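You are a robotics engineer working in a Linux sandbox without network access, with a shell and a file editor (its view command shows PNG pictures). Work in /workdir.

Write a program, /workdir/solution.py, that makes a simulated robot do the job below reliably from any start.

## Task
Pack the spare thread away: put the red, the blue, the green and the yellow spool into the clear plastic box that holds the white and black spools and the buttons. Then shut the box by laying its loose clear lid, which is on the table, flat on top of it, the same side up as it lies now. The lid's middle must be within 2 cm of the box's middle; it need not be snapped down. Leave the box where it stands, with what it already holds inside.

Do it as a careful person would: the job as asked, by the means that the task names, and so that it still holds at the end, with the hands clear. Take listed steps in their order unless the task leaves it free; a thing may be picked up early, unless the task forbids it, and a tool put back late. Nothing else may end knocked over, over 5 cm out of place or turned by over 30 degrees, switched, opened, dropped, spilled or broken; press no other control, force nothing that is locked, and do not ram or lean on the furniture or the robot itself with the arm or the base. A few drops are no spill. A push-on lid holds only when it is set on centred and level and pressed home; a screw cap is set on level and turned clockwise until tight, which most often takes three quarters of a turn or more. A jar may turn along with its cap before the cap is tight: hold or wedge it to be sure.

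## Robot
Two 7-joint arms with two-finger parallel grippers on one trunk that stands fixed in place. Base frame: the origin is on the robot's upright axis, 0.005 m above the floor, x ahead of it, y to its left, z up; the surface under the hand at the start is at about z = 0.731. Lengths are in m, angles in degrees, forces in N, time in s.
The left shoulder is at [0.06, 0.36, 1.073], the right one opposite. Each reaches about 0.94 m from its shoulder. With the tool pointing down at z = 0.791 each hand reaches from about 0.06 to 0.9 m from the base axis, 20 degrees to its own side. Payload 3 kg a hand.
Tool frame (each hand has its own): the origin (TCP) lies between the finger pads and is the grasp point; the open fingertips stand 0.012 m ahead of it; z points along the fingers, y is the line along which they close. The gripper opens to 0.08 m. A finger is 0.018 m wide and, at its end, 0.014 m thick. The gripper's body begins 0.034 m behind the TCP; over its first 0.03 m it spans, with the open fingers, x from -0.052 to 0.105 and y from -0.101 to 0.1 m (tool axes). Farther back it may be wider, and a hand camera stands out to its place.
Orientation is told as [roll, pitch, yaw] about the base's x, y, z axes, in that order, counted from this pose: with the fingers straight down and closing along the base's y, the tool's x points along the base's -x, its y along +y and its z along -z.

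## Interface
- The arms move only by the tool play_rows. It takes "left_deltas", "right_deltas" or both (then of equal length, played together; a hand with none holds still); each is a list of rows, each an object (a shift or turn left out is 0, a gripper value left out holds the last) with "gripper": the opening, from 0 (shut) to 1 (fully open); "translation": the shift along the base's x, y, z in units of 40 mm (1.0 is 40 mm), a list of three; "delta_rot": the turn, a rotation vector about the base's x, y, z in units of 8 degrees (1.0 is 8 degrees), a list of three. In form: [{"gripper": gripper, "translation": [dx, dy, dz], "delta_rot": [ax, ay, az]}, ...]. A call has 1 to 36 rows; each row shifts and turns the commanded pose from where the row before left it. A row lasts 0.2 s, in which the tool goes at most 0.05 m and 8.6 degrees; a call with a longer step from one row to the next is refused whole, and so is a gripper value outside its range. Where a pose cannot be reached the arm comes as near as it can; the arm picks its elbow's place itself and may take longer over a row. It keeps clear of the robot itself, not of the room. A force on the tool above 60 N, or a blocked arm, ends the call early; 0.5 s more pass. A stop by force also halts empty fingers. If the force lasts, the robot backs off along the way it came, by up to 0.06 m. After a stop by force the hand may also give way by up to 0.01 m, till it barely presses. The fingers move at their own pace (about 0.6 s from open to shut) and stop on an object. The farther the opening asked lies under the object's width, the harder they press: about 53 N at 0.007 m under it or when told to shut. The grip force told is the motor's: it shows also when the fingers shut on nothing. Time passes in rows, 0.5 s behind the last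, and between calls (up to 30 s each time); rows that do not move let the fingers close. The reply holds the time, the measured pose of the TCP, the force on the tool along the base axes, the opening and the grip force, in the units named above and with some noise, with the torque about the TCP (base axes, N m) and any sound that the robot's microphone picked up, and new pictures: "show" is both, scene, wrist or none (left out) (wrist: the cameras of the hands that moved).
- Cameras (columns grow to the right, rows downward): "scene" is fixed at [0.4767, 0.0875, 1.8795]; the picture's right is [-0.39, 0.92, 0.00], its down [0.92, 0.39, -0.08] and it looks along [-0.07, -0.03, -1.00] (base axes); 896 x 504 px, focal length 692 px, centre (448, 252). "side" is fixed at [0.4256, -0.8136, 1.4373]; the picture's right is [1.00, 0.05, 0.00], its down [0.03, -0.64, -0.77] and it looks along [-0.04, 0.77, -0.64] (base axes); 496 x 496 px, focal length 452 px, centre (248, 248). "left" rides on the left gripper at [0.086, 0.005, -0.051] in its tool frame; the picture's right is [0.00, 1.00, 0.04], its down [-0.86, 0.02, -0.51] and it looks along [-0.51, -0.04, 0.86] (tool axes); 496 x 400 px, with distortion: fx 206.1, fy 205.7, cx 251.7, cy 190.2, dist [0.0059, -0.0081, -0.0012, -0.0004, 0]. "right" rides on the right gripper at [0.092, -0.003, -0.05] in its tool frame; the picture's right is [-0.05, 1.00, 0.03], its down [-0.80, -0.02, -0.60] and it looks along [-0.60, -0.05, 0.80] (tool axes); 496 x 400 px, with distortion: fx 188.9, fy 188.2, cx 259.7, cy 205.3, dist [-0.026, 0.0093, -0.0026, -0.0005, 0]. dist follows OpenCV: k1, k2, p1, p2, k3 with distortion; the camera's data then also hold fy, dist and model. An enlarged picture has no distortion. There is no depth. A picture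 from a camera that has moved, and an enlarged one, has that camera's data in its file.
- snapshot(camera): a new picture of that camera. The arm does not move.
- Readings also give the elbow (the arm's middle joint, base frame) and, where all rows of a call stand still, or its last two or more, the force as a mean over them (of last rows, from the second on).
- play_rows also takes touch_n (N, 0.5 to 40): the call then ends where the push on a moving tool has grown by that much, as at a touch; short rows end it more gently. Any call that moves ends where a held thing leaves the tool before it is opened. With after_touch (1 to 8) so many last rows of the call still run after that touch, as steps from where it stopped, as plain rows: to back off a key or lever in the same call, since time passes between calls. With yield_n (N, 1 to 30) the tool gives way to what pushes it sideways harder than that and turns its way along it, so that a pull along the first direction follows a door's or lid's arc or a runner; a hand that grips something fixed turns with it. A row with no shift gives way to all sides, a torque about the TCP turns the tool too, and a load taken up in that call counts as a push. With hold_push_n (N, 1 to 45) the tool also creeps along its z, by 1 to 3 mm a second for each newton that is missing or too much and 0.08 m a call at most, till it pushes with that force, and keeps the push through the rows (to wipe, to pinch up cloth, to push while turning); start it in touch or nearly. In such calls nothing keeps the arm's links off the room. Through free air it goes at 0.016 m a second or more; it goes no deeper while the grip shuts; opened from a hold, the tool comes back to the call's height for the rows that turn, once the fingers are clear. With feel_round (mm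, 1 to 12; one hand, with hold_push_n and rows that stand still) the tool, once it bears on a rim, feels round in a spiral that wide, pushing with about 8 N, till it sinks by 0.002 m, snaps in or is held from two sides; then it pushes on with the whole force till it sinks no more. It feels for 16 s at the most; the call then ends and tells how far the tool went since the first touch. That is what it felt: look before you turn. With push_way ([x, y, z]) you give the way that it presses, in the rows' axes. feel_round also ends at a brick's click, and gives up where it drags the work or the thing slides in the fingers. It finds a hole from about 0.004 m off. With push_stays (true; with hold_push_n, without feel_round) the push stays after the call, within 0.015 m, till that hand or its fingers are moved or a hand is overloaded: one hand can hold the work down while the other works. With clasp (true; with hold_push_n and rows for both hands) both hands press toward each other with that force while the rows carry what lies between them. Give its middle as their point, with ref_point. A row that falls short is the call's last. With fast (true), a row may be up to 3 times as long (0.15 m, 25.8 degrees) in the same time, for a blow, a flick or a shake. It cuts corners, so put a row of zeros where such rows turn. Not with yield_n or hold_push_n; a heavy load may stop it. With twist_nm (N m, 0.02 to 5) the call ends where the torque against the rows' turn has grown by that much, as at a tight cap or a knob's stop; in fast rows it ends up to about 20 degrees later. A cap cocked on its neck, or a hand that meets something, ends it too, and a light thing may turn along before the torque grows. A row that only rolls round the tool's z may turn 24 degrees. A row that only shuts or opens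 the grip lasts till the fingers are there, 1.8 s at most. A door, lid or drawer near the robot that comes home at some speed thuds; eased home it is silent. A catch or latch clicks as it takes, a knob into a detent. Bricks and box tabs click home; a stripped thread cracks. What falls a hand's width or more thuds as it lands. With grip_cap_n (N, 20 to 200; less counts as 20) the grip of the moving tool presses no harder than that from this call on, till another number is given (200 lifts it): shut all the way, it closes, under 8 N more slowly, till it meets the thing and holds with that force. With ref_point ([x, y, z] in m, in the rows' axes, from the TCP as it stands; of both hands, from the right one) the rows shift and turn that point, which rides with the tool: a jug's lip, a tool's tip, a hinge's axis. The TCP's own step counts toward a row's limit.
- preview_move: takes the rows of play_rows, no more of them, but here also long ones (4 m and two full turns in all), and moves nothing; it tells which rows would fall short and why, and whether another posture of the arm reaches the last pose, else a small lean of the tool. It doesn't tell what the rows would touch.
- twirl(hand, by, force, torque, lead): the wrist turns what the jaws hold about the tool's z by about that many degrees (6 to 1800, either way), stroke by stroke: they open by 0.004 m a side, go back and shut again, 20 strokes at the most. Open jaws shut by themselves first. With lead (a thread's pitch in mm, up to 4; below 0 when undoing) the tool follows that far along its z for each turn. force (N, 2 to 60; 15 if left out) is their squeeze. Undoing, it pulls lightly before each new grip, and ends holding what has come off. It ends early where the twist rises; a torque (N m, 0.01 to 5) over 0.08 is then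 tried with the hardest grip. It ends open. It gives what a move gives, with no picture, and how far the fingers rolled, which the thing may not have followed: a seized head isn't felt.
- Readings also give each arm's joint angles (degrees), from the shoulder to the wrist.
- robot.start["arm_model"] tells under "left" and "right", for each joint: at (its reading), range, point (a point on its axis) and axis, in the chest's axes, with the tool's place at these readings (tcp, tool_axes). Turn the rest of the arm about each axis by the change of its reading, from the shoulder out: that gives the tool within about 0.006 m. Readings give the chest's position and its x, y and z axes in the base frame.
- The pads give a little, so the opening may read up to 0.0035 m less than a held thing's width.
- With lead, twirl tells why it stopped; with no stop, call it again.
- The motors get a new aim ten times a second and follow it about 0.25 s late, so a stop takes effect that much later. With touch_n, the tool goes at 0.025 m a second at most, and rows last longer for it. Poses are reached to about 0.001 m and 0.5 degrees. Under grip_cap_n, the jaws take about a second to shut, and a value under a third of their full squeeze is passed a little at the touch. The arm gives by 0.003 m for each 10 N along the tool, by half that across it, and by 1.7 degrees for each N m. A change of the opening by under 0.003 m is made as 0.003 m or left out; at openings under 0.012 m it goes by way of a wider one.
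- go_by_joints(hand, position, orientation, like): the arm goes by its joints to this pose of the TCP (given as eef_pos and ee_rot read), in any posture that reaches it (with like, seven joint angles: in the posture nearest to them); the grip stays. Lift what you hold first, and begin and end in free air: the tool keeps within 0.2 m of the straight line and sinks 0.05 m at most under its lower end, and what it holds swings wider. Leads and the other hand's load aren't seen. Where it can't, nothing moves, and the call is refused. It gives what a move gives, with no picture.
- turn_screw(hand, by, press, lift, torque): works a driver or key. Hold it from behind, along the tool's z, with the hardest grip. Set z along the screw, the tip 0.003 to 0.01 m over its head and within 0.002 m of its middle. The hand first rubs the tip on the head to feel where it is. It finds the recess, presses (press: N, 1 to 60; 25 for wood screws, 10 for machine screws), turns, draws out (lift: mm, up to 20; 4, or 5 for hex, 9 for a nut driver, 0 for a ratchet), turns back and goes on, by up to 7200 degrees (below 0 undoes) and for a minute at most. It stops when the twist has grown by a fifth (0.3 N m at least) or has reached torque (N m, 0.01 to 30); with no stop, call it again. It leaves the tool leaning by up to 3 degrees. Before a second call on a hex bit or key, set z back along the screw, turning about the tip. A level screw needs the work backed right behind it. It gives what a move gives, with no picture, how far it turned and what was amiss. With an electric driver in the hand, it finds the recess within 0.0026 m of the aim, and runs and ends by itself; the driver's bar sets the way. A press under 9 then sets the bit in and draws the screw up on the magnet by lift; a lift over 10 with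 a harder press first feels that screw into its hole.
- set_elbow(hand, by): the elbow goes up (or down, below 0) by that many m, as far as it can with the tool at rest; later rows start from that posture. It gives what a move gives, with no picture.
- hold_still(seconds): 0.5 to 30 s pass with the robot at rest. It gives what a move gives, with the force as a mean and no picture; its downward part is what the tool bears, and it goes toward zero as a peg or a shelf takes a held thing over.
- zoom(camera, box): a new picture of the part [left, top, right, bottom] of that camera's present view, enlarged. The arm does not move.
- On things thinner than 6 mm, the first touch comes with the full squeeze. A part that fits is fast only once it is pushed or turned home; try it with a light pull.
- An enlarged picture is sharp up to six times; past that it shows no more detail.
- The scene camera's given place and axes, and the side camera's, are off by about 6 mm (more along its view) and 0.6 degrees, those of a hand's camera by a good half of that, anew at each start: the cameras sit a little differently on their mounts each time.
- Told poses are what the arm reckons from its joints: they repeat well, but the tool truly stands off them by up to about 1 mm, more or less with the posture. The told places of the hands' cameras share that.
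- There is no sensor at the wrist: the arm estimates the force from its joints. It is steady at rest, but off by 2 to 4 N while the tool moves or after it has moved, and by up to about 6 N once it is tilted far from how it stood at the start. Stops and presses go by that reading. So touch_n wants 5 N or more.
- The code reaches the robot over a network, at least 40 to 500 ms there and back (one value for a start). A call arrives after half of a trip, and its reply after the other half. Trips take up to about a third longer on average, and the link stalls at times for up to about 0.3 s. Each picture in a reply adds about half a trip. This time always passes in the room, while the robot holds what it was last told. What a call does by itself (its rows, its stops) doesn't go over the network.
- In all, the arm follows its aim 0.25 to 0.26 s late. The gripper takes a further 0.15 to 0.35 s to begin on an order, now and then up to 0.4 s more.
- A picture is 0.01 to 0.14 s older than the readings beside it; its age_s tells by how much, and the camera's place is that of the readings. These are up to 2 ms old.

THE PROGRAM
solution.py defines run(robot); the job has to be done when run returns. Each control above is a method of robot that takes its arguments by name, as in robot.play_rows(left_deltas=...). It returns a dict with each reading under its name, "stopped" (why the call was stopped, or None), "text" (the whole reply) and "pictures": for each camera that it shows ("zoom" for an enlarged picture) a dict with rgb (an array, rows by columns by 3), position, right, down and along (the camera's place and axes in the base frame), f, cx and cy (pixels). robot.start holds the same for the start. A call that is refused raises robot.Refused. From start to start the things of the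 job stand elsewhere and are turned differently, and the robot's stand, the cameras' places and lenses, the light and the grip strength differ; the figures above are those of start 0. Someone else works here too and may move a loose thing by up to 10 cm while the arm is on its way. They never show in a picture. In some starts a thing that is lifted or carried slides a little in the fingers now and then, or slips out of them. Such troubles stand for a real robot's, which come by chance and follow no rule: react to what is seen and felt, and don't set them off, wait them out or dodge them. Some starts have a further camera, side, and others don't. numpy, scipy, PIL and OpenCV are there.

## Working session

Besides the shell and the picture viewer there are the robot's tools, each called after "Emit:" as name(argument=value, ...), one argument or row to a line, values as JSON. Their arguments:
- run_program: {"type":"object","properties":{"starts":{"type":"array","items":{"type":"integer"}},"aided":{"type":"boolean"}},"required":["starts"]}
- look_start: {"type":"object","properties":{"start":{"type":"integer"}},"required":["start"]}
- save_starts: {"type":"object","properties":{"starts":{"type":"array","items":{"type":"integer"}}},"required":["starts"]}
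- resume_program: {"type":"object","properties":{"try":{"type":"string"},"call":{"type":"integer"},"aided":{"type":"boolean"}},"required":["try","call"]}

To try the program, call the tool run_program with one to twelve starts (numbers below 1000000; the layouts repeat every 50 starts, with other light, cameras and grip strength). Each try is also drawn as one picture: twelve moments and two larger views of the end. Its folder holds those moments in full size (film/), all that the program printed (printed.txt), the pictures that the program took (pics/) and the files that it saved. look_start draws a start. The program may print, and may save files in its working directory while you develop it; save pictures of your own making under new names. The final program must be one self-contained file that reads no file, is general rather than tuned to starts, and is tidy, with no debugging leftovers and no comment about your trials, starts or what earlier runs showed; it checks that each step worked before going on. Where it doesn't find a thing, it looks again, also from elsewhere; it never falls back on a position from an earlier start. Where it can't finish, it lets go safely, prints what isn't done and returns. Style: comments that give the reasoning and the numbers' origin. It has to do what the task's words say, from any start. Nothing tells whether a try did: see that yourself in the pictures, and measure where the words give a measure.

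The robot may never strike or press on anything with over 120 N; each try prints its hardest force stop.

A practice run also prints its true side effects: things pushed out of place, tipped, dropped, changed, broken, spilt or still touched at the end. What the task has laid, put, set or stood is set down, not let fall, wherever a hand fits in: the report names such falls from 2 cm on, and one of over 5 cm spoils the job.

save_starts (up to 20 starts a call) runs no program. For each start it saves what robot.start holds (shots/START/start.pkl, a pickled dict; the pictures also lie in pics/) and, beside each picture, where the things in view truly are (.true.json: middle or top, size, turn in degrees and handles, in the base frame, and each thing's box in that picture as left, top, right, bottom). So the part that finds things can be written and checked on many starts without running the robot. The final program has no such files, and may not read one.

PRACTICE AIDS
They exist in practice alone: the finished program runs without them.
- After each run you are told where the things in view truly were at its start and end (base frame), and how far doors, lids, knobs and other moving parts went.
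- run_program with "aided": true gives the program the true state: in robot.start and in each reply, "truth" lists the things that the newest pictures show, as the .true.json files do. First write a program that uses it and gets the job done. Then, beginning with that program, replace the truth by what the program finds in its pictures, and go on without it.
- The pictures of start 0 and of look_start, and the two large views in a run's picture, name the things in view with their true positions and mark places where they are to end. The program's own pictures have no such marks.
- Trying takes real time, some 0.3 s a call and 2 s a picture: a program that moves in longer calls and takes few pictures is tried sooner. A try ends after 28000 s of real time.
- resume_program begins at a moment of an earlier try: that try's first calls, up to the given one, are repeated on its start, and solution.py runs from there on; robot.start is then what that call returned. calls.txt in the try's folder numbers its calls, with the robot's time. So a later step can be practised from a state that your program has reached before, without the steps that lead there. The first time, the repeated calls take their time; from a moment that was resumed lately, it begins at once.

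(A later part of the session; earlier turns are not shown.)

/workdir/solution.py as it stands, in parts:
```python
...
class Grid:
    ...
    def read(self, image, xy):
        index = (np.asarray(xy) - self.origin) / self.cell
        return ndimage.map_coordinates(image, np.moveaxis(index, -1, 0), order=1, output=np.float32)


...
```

Emit:
run_program(
  starts=[6033,6034,6036,6038,6040,6042,6045,6046,6047,6048,6049,6017],
)

```text
start 6033: the program ran to its end; ended at 399 s after 228 calls; force stops 0; side effects: none; picture: runs/053_start6033/film.png
truly, at the start (base frame, m): thread spool middle [0.355, 0.526, 0.836], turned 123.0 degrees; clear sewing box middle [0.487, 0.224, 0.848], turned -105.0 degrees; thread spool middle [0.496, 0.465, 0.836], turned -132.0 degrees; thread spool middle [0.509, 0.524, 0.836], turned -51.0 degrees; thread spool middle [0.548, 0.606, 0.836], turned 14.0 degrees; sewing box lid middle [0.435, -0.305, 0.814], turned -85.0 degrees; thread spool middle [0.507, 0.219, 0.84], turned -105.0 degrees; coat button middle [0.48, 0.141, 0.815], turned -105.0 degrees; coat button middle [0.489, 0.174, 0.815], turned -105.0 degrees; coat button middle [0.435, 0.153, 0.815], turned -105.0 degrees; thread spool middle [0.462, 0.275, 0.84], turned -105.0 degrees; coat button middle [0.444, 0.187, 0.815], turned -105.0 degrees; cleaning brush middle [0.696, 0.075, 0.818], turned 30.0 degrees; cross-head screwdriver middle [0.702, 0.153, 0.815], turned 18.0 degrees; star screwdriver middle [0.712, 0.193, 0.815], turned 6.0 degrees; scrap tray middle [0.696, 0.496, 0.825], turned -95.0 degrees
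truly, at the end (base frame, m): thread spool middle [0.545, 0.263, 0.84], turned 123.0 degrees; clear sewing box middle [0.486, 0.224, 0.848], turned -105.0 degrees; thread spool middle [0.513, 0.277, 0.84], turned 149.0 degrees; thread spool middle [0.52, 0.172, 0.84], turned -51.0 degrees; thread spool middle [0.436, 0.218, 0.84], turned 14.0 degrees; sewing box lid middle [0.486, 0.224, 0.889], turned -105.0 degrees
truly, parts that move: multimeter dial turns from 0 (shut) to 100 (open) degrees: 0 at the start, 0 to 0 on the way, 0 at the end; soldering station switch turns from 0 (shut) to 16 (open) degrees: -0 at the start, -0 to -0 on the way, -0 at the end; heat dial turns from 0 (shut) to 100 (open) degrees: 0 at the start, 0 to 0 on the way, 0 at the end; kitchen scale tare button slides from 0 (shut) to 2 (open) mm: -0 at the start, -0 to -0 on the way, -0 at the end

start 6034: the program ran to its end; ended at 465 s after 219 calls; force stops 0; side effects: none; picture: runs/053_start6034/film.png
truly, at the start (base frame, m): thread spool middle [0.428, 0.386, 0.756], turned -99.0 degrees; clear sewing box middle [0.477, 0.207, 0.769], turned 79.0 degrees; thread spool middle [0.478, 0.464, 0.756], turned 3.0 degrees; thread spool middle [0.389, 0.416, 0.756], turned -92.0 degrees; thread spool middle [0.367, 0.373, 0.756], turned 8.0 degrees; sewing box lid middle [0.398, -0.312, 0.738], turned -90.0 degrees; lid middle [0.855, -0.017, 0.847], turned -140.0 degrees; cleaning brush middle [0.687, 0.021, 0.741], turned 11.0 degrees; cross-head screwdriver middle [0.666, 0.085, 0.738], turned -7.0 degrees; small steel dish middle [0.709, -0.045, 0.747], turned -93.0 degrees; star screwdriver middle [0.686, 0.121, 0.738], turned 1.0 degrees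; flat screwdriver middle [0.668, 0.145, 0.738], turned -3.0 degrees; thread spool middle [0.502, 0.162, 0.759], turned 79.0 degrees; isopropyl alcohol bottle middle [0.855, -0.017, 0.792], turned -140.0 degrees; loudspeaker middle [0.813, 0.058, 0.735], turned -92.0 degrees; black test lead middle [0.72, -0.151, 0.739]
truly, at the end (base frame, m): thread spool middle [0.456, 0.174, 0.759], turned -80.0 degrees; clear sewing box middle [0.476, 0.206, 0.769], turned 78.0 degrees; thread spool middle [0.493, 0.221, 0.759], turned 27.0 degrees; thread spool middle [0.444, 0.26, 0.759], turned -74.0 degrees; thread spool middle [0.455, 0.137, 0.759], turned -22.0 degrees; sewing box lid middle [0.476, 0.206, 0.806], turned -102.0 degrees
truly, parts that move: multimeter dial turns from 0 (shut) to 100 (open) degrees: 0 at the start, 0 to 0 on the way, 0 at the end; soldering station switch turns from 0 (shut) to 16 (open) degrees: -0 at the start, -0 to -0 on the way, -0 at the end; heat dial turns from 0 (shut) to 100 (open) degrees: 0 at the start, 0 to 0 on the way, 0 at the end

start 6036: the program ran to its end; ended at 421 s after 222 calls; force stops 0; side effects: none; picture: runs/053_start6036/film.png
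truly, at the start (base frame, m): thread spool middle [0.297, 0.31, 0.826], turned 27.0 degrees; clear sewing box middle [0.449, 0.01, 0.839], turned -126.0 degrees; thread spool middle [0.373, 0.342, 0.826], turned -133.0 degrees; thread spool middle [0.434, 0.467, 0.826], turned -88.0 degrees; thread spool middle [0.375, 0.41, 0.826], turned 45.0 degrees; sewing box lid middle [0.399, -0.382, 0.804], turned -86.0 degrees; thread spool middle [0.466, -0.002, 0.83], turned -126.0 degrees; thread spool middle [0.443, 0.066, 0.83], turned -126.0 degrees; coat button middle [0.434, -0.037, 0.805], turned -126.0 degrees; cross-head screwdriver middle [0.685, 0.084, 0.805], turned 2.0 degrees; small steel dish middle [0.715, -0.056, 0.814], turned -54.0 degrees; star screwdriver middle [0.683, 0.114, 0.805], turned 5.0 degrees; coat button middle [0.414, -0.066, 0.805], turned -126.0 degrees; coat button middle [0.395, -0.01, 0.805], turned -126.0 degrees; cleaning brush middle [0.739, 0.034, 0.808], turned 5.0 degrees; coat button middle [0.375, -0.038, 0.805], turned -126.0 degrees
truly, at the end (base frame, m): thread spool middle [0.497, 0.062, 0.83], turned -52.0 degrees; clear sewing box middle [0.449, 0.011, 0.839], turned -126.0 degrees; thread spool middle [0.435, 0.03, 0.83], turned -144.0 degrees; thread spool middle [0.519, 0.025, 0.83], turned -88.0 degrees; thread spool middle [0.458, -0.059, 0.83], turned 35.0 degrees; sewing box lid middle [0.448, 0.012, 0.882], turned -125.0 degrees; pen middle [-0.045, 0.985, 1.006], turned 51.0 degrees
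truly, parts that move: kitchen scale tare button slides from 0 (shut) to 2 (open) mm: -0 at the start, -0 to -0 on the way, -0 at the end; multimeter dial turns from 0 (shut) to 100 (open) degrees: 0 at the start, 0 to 0 on the way, 0 at the end

start 6038: the program ran to its end; ended at 408 s after 224 calls; force stops 0; side effects: none; picture: runs/053_start6038/film.png
truly, at the start (base frame, m): thread spool middle [0.368, 0.315, 0.772], turned 127.0 degrees; clear sewing box middle [0.462, 0.087, 0.784], turned 117.0 degrees; thread spool middle [0.384, 0.436, 0.772], turned 70.0 degrees; thread spool middle [0.439, 0.461, 0.772], turned -81.0 degrees; thread spool middle [0.479, 0.503, 0.772], turned 106.0 degrees; sewing box lid middle [0.436, -0.304, 0.751], turned -88.0 degrees; thread spool middle [0.444, 0.078, 0.776], turned 117.0 degrees; thread spool middle [0.51, 0.067, 0.776], turned 117.0 degrees; coat button middle [0.429, 0.119, 0.753], turned 117.0 degrees; coat button middle [0.414, 0.148, 0.753], turned 117.0 degrees; coat button middle [0.468, 0.139, 0.753], turned 117.0 degrees; coat button middle [0.453, 0.167, 0.753], turned 117.0 degrees
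truly, at the end (base frame, m): thread spool middle [0.493, 0.022, 0.776], turned 128.0 degrees; clear sewing box middle [0.463, 0.088, 0.784], turned 117.0 degrees; thread spool middle [0.468, 0.107, 0.776], turned 0.0 degrees; thread spool middle [0.467, 0.046, 0.776], turned -100.0 degrees; thread spool middle [0.442, 0.144, 0.776], turned 95.0 degrees; sewing box lid middle [0.464, 0.09, 0.823], turned -63.0 degrees; pen middle [0.057, 0.964, 0.937], turned 58.0 degrees
truly, parts that move: kitchen scale tare button slides from 0 (shut) to 2 (open) mm: -0 at the start, -0 to -0 on the way, -0 at the end; multimeter dial turns from 0 (shut) to 100 (open) degrees: 0 at the start, 0 to 0 on the way, 0 at the end; soldering station switch turns from 0 (shut) to 16 (open) degrees: -0 at the start, -0 to -0 on the way, -0 at the end

start 6040: the program ran to its end; ended at 400 s after 226 calls; force stops 0; side effects: none; picture: runs/053_start6040/film.png
truly, at the start (base frame, m): thread spool middle [0.442, 0.454, 0.75], turned -24.0 degrees; clear sewing box middle [0.473, 0.153, 0.762], turned 47.0 degrees; thread spool middle [0.567, 0.454, 0.75], turned -141.0 degrees; thread spool middle [0.531, 0.343, 0.75], turned -179.0 degrees; thread spool middle [0.573, 0.336, 0.75], turned -130.0 degrees; sewing box lid middle [0.417, -0.35, 0.73], turned -92.0 degrees; thread spool middle [0.472, 0.103, 0.754], turned 47.0 degrees; thread spool middle [0.459, 0.166, 0.754], turned 47.0 degrees; coat button middle [0.523, 0.165, 0.731], turned 47.0 degrees; cleaning brush middle [0.708, -0.026, 0.734], turned 17.0 degrees; coat button middle [0.492, 0.194, 0.731], turned 47.0 degrees; coat button middle [0.544, 0.188, 0.731], turned 47.0 degrees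; cross-head screwdriver middle [0.725, 0.034, 0.731], turned 0.0 degrees; scrap circuit board middle [0.692, 0.415, 0.731], turned -86.0 degrees; coat button middle [0.513, 0.217, 0.731], turned 47.0 degrees; flat screwdriver middle [0.718, 0.093, 0.731], turned 2.0 degrees
truly, at the end (base frame, m): thread spool middle [0.428, 0.124, 0.754], turned 16.0 degrees; clear sewing box middle [0.473, 0.153, 0.762], turned 48.0 degrees; thread spool middle [0.515, 0.142, 0.754], turned -157.0 degrees; thread spool middle [0.491, 0.158, 0.754], turned 137.0 degrees; thread spool middle [0.471, 0.218, 0.754], turned -79.0 degrees; sewing box lid middle [0.473, 0.153, 0.798], turned -133.0 degrees
truly, parts that move: multimeter dial turns from 0 (shut) to 100 (open) degrees: 0 at the start, 0 to 0 on the way, 0 at the end; kitchen scale tare button slides from 0 (shut) to 2 (open) mm: -0 at the start, -0 to -0 on the way, -0 at the end

start 6042: the program ran to its end; ended at 431 s after 221 calls; force stops 0; side effects: none; picture: runs/053_start6042/film.png
truly, at the start (base frame, m): thread spool middle [0.526, 0.297, 0.742], turned -114.0 degrees; clear sewing box middle [0.546, -0.024, 0.755], turned -82.0 degrees; thread spool middle [0.478, 0.491, 0.742], turned 85.0 degrees; thread spool middle [0.52, 0.456, 0.742], turned -171.0 degrees; thread spool middle [0.373, 0.478, 0.742], turned 108.0 degrees; sewing box lid middle [0.453, -0.335, 0.723], turned -86.0 degrees; thread spool middle [0.565, -0.021, 0.746], turned -82.0 degrees; thread spool middle [0.508, 0.009, 0.746], turned -82.0 degrees; coat button middle [0.566, -0.064, 0.724], turned -82.0 degrees; coat button middle [0.524, -0.07, 0.724], turned -82.0 degrees; coat button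 middle [0.571, -0.095, 0.724], turned -82.0 degrees; coat button middle [0.528, -0.101, 0.724], turned -82.0 degrees; cross-head screwdriver middle [0.715, 0.083, 0.724], turned 2.0 degrees; star screwdriver middle [0.713, 0.11, 0.724], turned 5.0 degrees; cleaning brush middle [0.745, 0.015, 0.727], turned 17.0 degrees; flat screwdriver middle [0.712, 0.136, 0.724], turned 8.0 degrees
truly, at the end (base frame, m): thread spool middle [0.593, -0.067, 0.746], turned -55.0 degrees; clear sewing box middle [0.546, -0.024, 0.755], turned -82.0 degrees; thread spool middle [0.523, -0.039, 0.746], turned 94.0 degrees; thread spool middle [0.553, 0.012, 0.746], turned 179.0 degrees; thread spool middle [0.543, 0.042, 0.746], turned 38.0 degrees; sewing box lid middle [0.545, -0.025, 0.791], turned -82.0 degrees
truly, parts that move: kitchen scale tare button slides from 0 (shut) to 2 (open) mm: -0 at the start, -0 to -0 on the way, -0 at the end; multimeter dial turns from 0 (shut) to 100 (open) degrees: 0 at the start, 0 to 0 on the way, 0 at the end

start 6045: the program ran to its end; ended at 442 s after 225 calls; force stops 0; side effects: none; picture: runs/053_start6045/film.png
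truly, at the start (base frame, m): thread spool middle [0.466, 0.341, 0.741], turned 159.0 degrees; clear sewing box middle [0.537, 0.094, 0.754], turned 93.0 degrees; thread spool middle [0.449, 0.477, 0.741], turned 49.0 degrees; thread spool middle [0.489, 0.258, 0.741], turned 157.0 degrees; thread spool middle [0.377, 0.45, 0.741], turned 83.0 degrees; sewing box lid middle [0.442, -0.317, 0.722], turned -88.0 degrees; thread spool middle [0.518, 0.093, 0.745], turned 93.0 degrees; thread spool middle [0.572, 0.058, 0.745], turned 93.0 degrees; coat button middle [0.52, 0.136, 0.723], turned 93.0 degrees; coat button middle [0.563, 0.139, 0.723], turned 93.0 degrees; coat button middle [0.518, 0.168, 0.723], turned 93.0 degrees; coat button middle [0.561, 0.17, 0.723], turned 93.0 degrees; star screwdriver middle [0.716, 0.121, 0.723], turned 3.0 degrees; cleaning brush middle [0.727, 0.032, 0.726], turned 2.0 degrees; flat screwdriver middle [0.715, 0.148, 0.723], turned 6.0 degrees; cross-head screwdriver middle [0.743, 0.076, 0.723], turned -9.0 degrees
truly, at the end (base frame, m): thread spool middle [0.55, 0.114, 0.745], turned 78.0 degrees; clear sewing box middle [0.537, 0.094, 0.754], turned 93.0 degrees; thread spool middle [0.492, 0.14, 0.745], turned 78.0 degrees; thread spool middle [0.531, 0.064, 0.745], turned 167.0 degrees; thread spool middle [0.535, 0.029, 0.745], turned 13.0 degrees; sewing box lid middle [0.537, 0.094, 0.791], turned -87.0 degrees
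truly, parts that move: multimeter dial turns from 0 (shut) to 100 (open) degrees: 0 at the start, 0 to 0 on the way, 0 at the end; soldering station switch turns from 0 (shut) to 16 (open) degrees: -0 at the start, -0 to -0 on the way, -0 at the end

start 6046: the program ran to its end; ended at 537 s after 242 calls; force stops 0; side effects: none; picture: runs/053_start6046/film.png
truly, at the start (base frame, m): thread spool middle [0.393, 0.188, 0.748], turned 5.0 degrees; clear sewing box middle [0.411, -0.019, 0.759], turned 77.0 degrees; thread spool middle [0.457, 0.373, 0.748], turned 70.0 degrees; thread spool middle [0.35, 0.364, 0.748], turned 64.0 degrees; thread spool middle [0.374, 0.322, 0.748], turned 100.0 degrees; sewing box lid middle [0.425, -0.443, 0.728], turned -85.0 degrees; lid middle [0.872, -0.108, 0.836], turned -49.0 degrees; cross-head screwdriver middle [0.688, -0.031, 0.728], turned 8.0 degrees; flat screwdriver middle [0.676, 0.033, 0.728], turned 9.0 degrees; cleaning brush middle [0.693, -0.082, 0.731], turned 5.0 degrees; star screwdriver middle [0.701, 0.063, 0.728], turned 7.0 degrees; small steel dish middle [0.699, -0.152, 0.737], turned -86.0 degrees; plastic pry tool middle [0.652, 0.103, 0.726], turned 27.0 degrees; isopropyl alcohol bottle middle [0.872, -0.108, 0.782], turned -49.0 degrees; vibration motor drawer middle [0.927, 0.064, 0.812], slid to 0.0 (shut 0.0, open 0.095); sim card drawer middle [0.887, 0.151, 0.812], slid to 0.0 (shut 0.0, open 0.095)
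truly, at the end (base frame, m): thread spool middle [0.388, -0.05, 0.752], turned 14.0 degrees; clear sewing box middle [0.412, -0.018, 0.759], turned 77.0 degrees; thread spool middle [0.429, -0.005, 0.752], turned 119.0 degrees; thread spool middle [0.378, 0.03, 0.752], turned 64.0 degrees; thread spool middle [0.385, -0.086, 0.752], turned 69.0 degrees; sewing box lid middle [0.412, -0.018, 0.796], turned -103.0 degrees
truly, parts that move: vibration motor drawer slides from 0 (shut) to 95 (open) mm: 0 at the start, 0 to 0 on the way, 0 at the end; sim card drawer slides from 0 (shut) to 95 (open) mm: 0 at the start, 0 to 0 on the way, 0 at the end; kitchen scale tare button slides from 0 (shut) to 2 (open) mm: -0 at the start, -0 to -0 on the way, -0 at the end; multimeter dial turns from 0 (shut) to 100 (open) degrees: 0 at the start, 0 to 0 on the way, 0 at the end
Looking again: a pose was out of reach

start 6047: the program ran to its end; ended at 444 s after 221 calls; force stops 0; side effects: none; picture: runs/053_start6047/film.png
truly, at the start (base frame, m): thread spool middle [0.57, 0.552, 0.843], turned 113.0 degrees; clear sewing box middle [0.463, 0.105, 0.858], turned -98.0 degrees; thread spool middle [0.53, 0.316, 0.843], turned -67.0 degrees; thread spool middle [0.33, 0.368, 0.843], turned 29.0 degrees; thread spool middle [0.316, 0.551, 0.843], turned -1.0 degrees; sewing box lid middle [0.436, -0.305, 0.823], turned -85.0 degrees; thread spool middle [0.484, 0.101, 0.847], turned -98.0 degrees; thread spool middle [0.431, 0.153, 0.847], turned -98.0 degrees; coat button middle [0.472, 0.054, 0.823], turned -98.0 degrees; coat button middle [0.424, 0.061, 0.823], turned -98.0 degrees; coat button middle [0.466, 0.019, 0.823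], turned -98.0 degrees; coat button middle [0.418, 0.026, 0.823], turned -98.0 degrees
truly, at the end (base frame, m): thread spool middle [0.505, 0.043, 0.847], turned 122.0 degrees; clear sewing box middle [0.464, 0.107, 0.858], turned -98.0 degrees; thread spool middle [0.523, 0.154, 0.847], turned -7.0 degrees; thread spool middle [0.43, 0.094, 0.847], turned 60.0 degrees; thread spool middle [0.484, 0.165, 0.847], turned -120.0 degrees; sewing box lid middle [0.464, 0.107, 0.899], turned -98.0 degrees
truly, parts that move: multimeter dial turns from 0 (shut) to 100 (open) degrees: 0 at the start, 0 to 0 on the way, 0 at the end; soldering station switch turns from 0 (shut) to 16 (open) degrees: -0 at the start, -0 to -0 on the way, -0 at the end

start 6048: the program ran to its end; ended at 485 s after 226 calls; force stops 0; side effects: none; picture: runs/053_start6048/film.png
truly, at the start (base frame, m): thread spool middle [0.381, 0.472, 0.825], turned 49.0 degrees; clear sewing box middle [0.466, 0.077, 0.836], turned -177.0 degrees; thread spool middle [0.575, 0.251, 0.825], turned 76.0 degrees; thread spool middle [0.366, 0.273, 0.825], turned 76.0 degrees; thread spool middle [0.381, 0.366, 0.825], turned 116.0 degrees; sewing box lid middle [0.459, -0.368, 0.802], turned -83.0 degrees; thread spool middle [0.467, 0.056, 0.83], turned -177.0 degrees; thread spool middle [0.506, 0.115, 0.83], turned -177.0 degrees; coat button middle [0.42, 0.059, 0.803], turned -177.0 degrees; coat button middle [0.385, 0.057, 0.803], turned -177.0 degrees; coat button middle [0.418, 0.106, 0.803], turned -177.0 degrees; scrap circuit board middle [0.667, 0.392, 0.803], turned -117.0 degrees; coat button middle [0.383, 0.104, 0.803], turned -177.0 degrees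; scrap tray middle [0.693, 0.443, 0.813], turned -117.0 degrees; scrap circuit board middle [0.693, 0.444, 0.803], turned -117.0 degrees; cross-head screwdriver middle [0.717, 0.09, 0.803], turned 6.0 degrees
truly, at the end (base frame, m): thread spool middle [0.447, 0.092, 0.83], turned 33.0 degrees; clear sewing box middle [0.466, 0.077, 0.836], turned -177.0 degrees; thread spool middle [0.548, 0.093, 0.83], turned 156.0 degrees; thread spool middle [0.413, 0.029, 0.83], turned 56.0 degrees; thread spool middle [0.522, 0.065, 0.83], turned 124.0 degrees; sewing box lid middle [0.466, 0.077, 0.876], turned 2.0 degrees
truly, parts that move: kitchen scale tare button slides from 0 (shut) to 2 (open) mm: -0 at the start, -0 to -0 on the way, -0 at the end; multimeter dial turns from 0 (shut) to 100 (open) degrees: 0 at the start, 0 to 0 on the way, 0 at the end; soldering station switch turns from 0 (shut) to 16 (open) degrees: -0 at the start, -0 to -0 on the way, -0 at the end

start 6049: the program ran to its end; ended at 434 s after 248 calls; force stops 0; side effects: none; picture: runs/053_start6049/film.png
truly, at the start (base frame, m): thread spool middle [0.408, 0.529, 0.747], turned 151.0 degrees; clear sewing box middle [0.492, 0.12, 0.761], turned 172.0 degrees; thread spool middle [0.413, 0.366, 0.747], turned 175.0 degrees; thread spool middle [0.508, 0.487, 0.747], turned -174.0 degrees; thread spool middle [0.588, 0.504, 0.747], turned 132.0 degrees; sewing box lid middle [0.427, -0.278, 0.729], turned -90.0 degrees; thread spool middle [0.489, 0.101, 0.751], turned 172.0 degrees; thread spool middle [0.534, 0.148, 0.751], turned 172.0 degrees; coat button middle [0.448, 0.112, 0.73], turned 172.0 degrees; lid middle [0.832, 0.01, 0.837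], turned -81.0 degrees; cleaning brush middle [0.717, 0.059, 0.733], turned 0.0 degrees; small steel dish middle [0.714, -0.016, 0.739], turned -106.0 degrees; coat button middle [0.453, 0.154, 0.73], turned 172.0 degrees; coat button middle [0.417, 0.116, 0.73], turned 172.0 degrees; cross-head screwdriver middle [0.727, 0.115, 0.73], turned 11.0 degrees; star screwdriver middle [0.709, 0.147, 0.73], turned 1.0 degrees
truly, at the end (base frame, m): thread spool middle [0.552, 0.106, 0.751], turned 150.0 degrees; clear sewing box middle [0.492, 0.12, 0.761], turned 172.0 degrees; thread spool middle [0.476, 0.138, 0.751], turned 145.0 degrees; thread spool middle [0.531, 0.074, 0.751], turned 124.0 degrees; thread spool middle [0.442, 0.086, 0.751], turned -7.0 degrees; sewing box lid middle [0.491, 0.12, 0.797], turned -8.0 degrees
truly, parts that move: multimeter dial turns from 0 (shut) to 100 (open) degrees: 0 at the start, 0 to 0 on the way, 0 at the end; soldering station switch turns from 0 (shut) to 16 (open) degrees: -0 at the start, -0 to -0 on the way, -0 at the end; kitchen scale tare button slides from 0 (shut) to 2 (open) mm: -0 at the start, -0 to -0 on the way, -0 at the end
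Looking again: the yellow spool isn't where it was seen

start 6017: the program ran to its end; ended at 453 s after 240 calls; force stops 0; side effects: none; picture: runs/053_start6017/film.png
truly, at the start (base frame, m): thread spool middle [0.386, 0.238, 0.735], turned 41.0 degrees; clear sewing box middle [0.471, 0.012, 0.747], turned -61.0 degrees; thread spool middle [0.533, 0.342, 0.735], turned -57.0 degrees; thread spool middle [0.501, 0.402, 0.735], turned -83.0 degrees; thread spool middle [0.455, 0.537, 0.735], turned 26.0 degrees; sewing box lid middle [0.471, -0.278, 0.717], turned -84.0 degrees; thread spool middle [0.487, 0.021, 0.739], turned -61.0 degrees; thread spool middle [0.424, 0.029, 0.739], turned -61.0 degrees; coat button middle [0.482, -0.065, 0.718], turned -61.0 degrees; coat button middle [0.467, -0.038, 0.718], turned -61.0 degrees; coat button middle [0.519, -0.045, 0.718], turned -61.0 degrees; coat button middle [0.504, -0.018, 0.718], turned -61.0 degrees; scrap tray middle [0.672, 0.425, 0.726], turned -103.0 degrees; scrap circuit board middle [0.672, 0.426, 0.717], turned -103.0 degrees; scrap circuit board middle [0.66, 0.375, 0.717], turned -103.0 degrees; scrap circuit board middle [0.683, 0.477, 0.717], turned -103.0 degrees
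truly, at the end (base frame, m): thread spool middle [0.492, -0.04, 0.739], turned 40.0 degrees; clear sewing box middle [0.472, 0.012, 0.747], turned -61.0 degrees; thread spool middle [0.47, 0.05, 0.739], turned -38.0 degrees; thread spool middle [0.459, -0.009, 0.739], turned -43.0 degrees; thread spool middle [0.438, 0.07, 0.739], turned -24.0 degrees; sewing box lid middle [0.472, 0.012, 0.783], turned -61.0 degrees
truly, parts that move: multimeter dial turns from 0 (shut) to 100 (open) degrees: 0 at the start, 0 to 0 on the way, 0 at the end; kitchen scale tare button slides from 0 (shut) to 2 (open) mm: -0 at the start, -0 to -0 on the way, -0 at the end
```

```bash
cd /workdir && cat src_bak10/*.py | cmp - solution.py && echo "same as tested build" && python3 -c "import ast;t=ast.parse(open('solution.py').read());print('run defined:',any(getattr(n,'name','')=='run' for n in t.body))" && wc -l solution.py && (grep -nE "truth|[^_.a-z]open\(|imwrite|pickle" solution.py || echo "no truth or file use")
```

```text
same as tested build
run defined: True
1392 solution.py
no truth or file use
```

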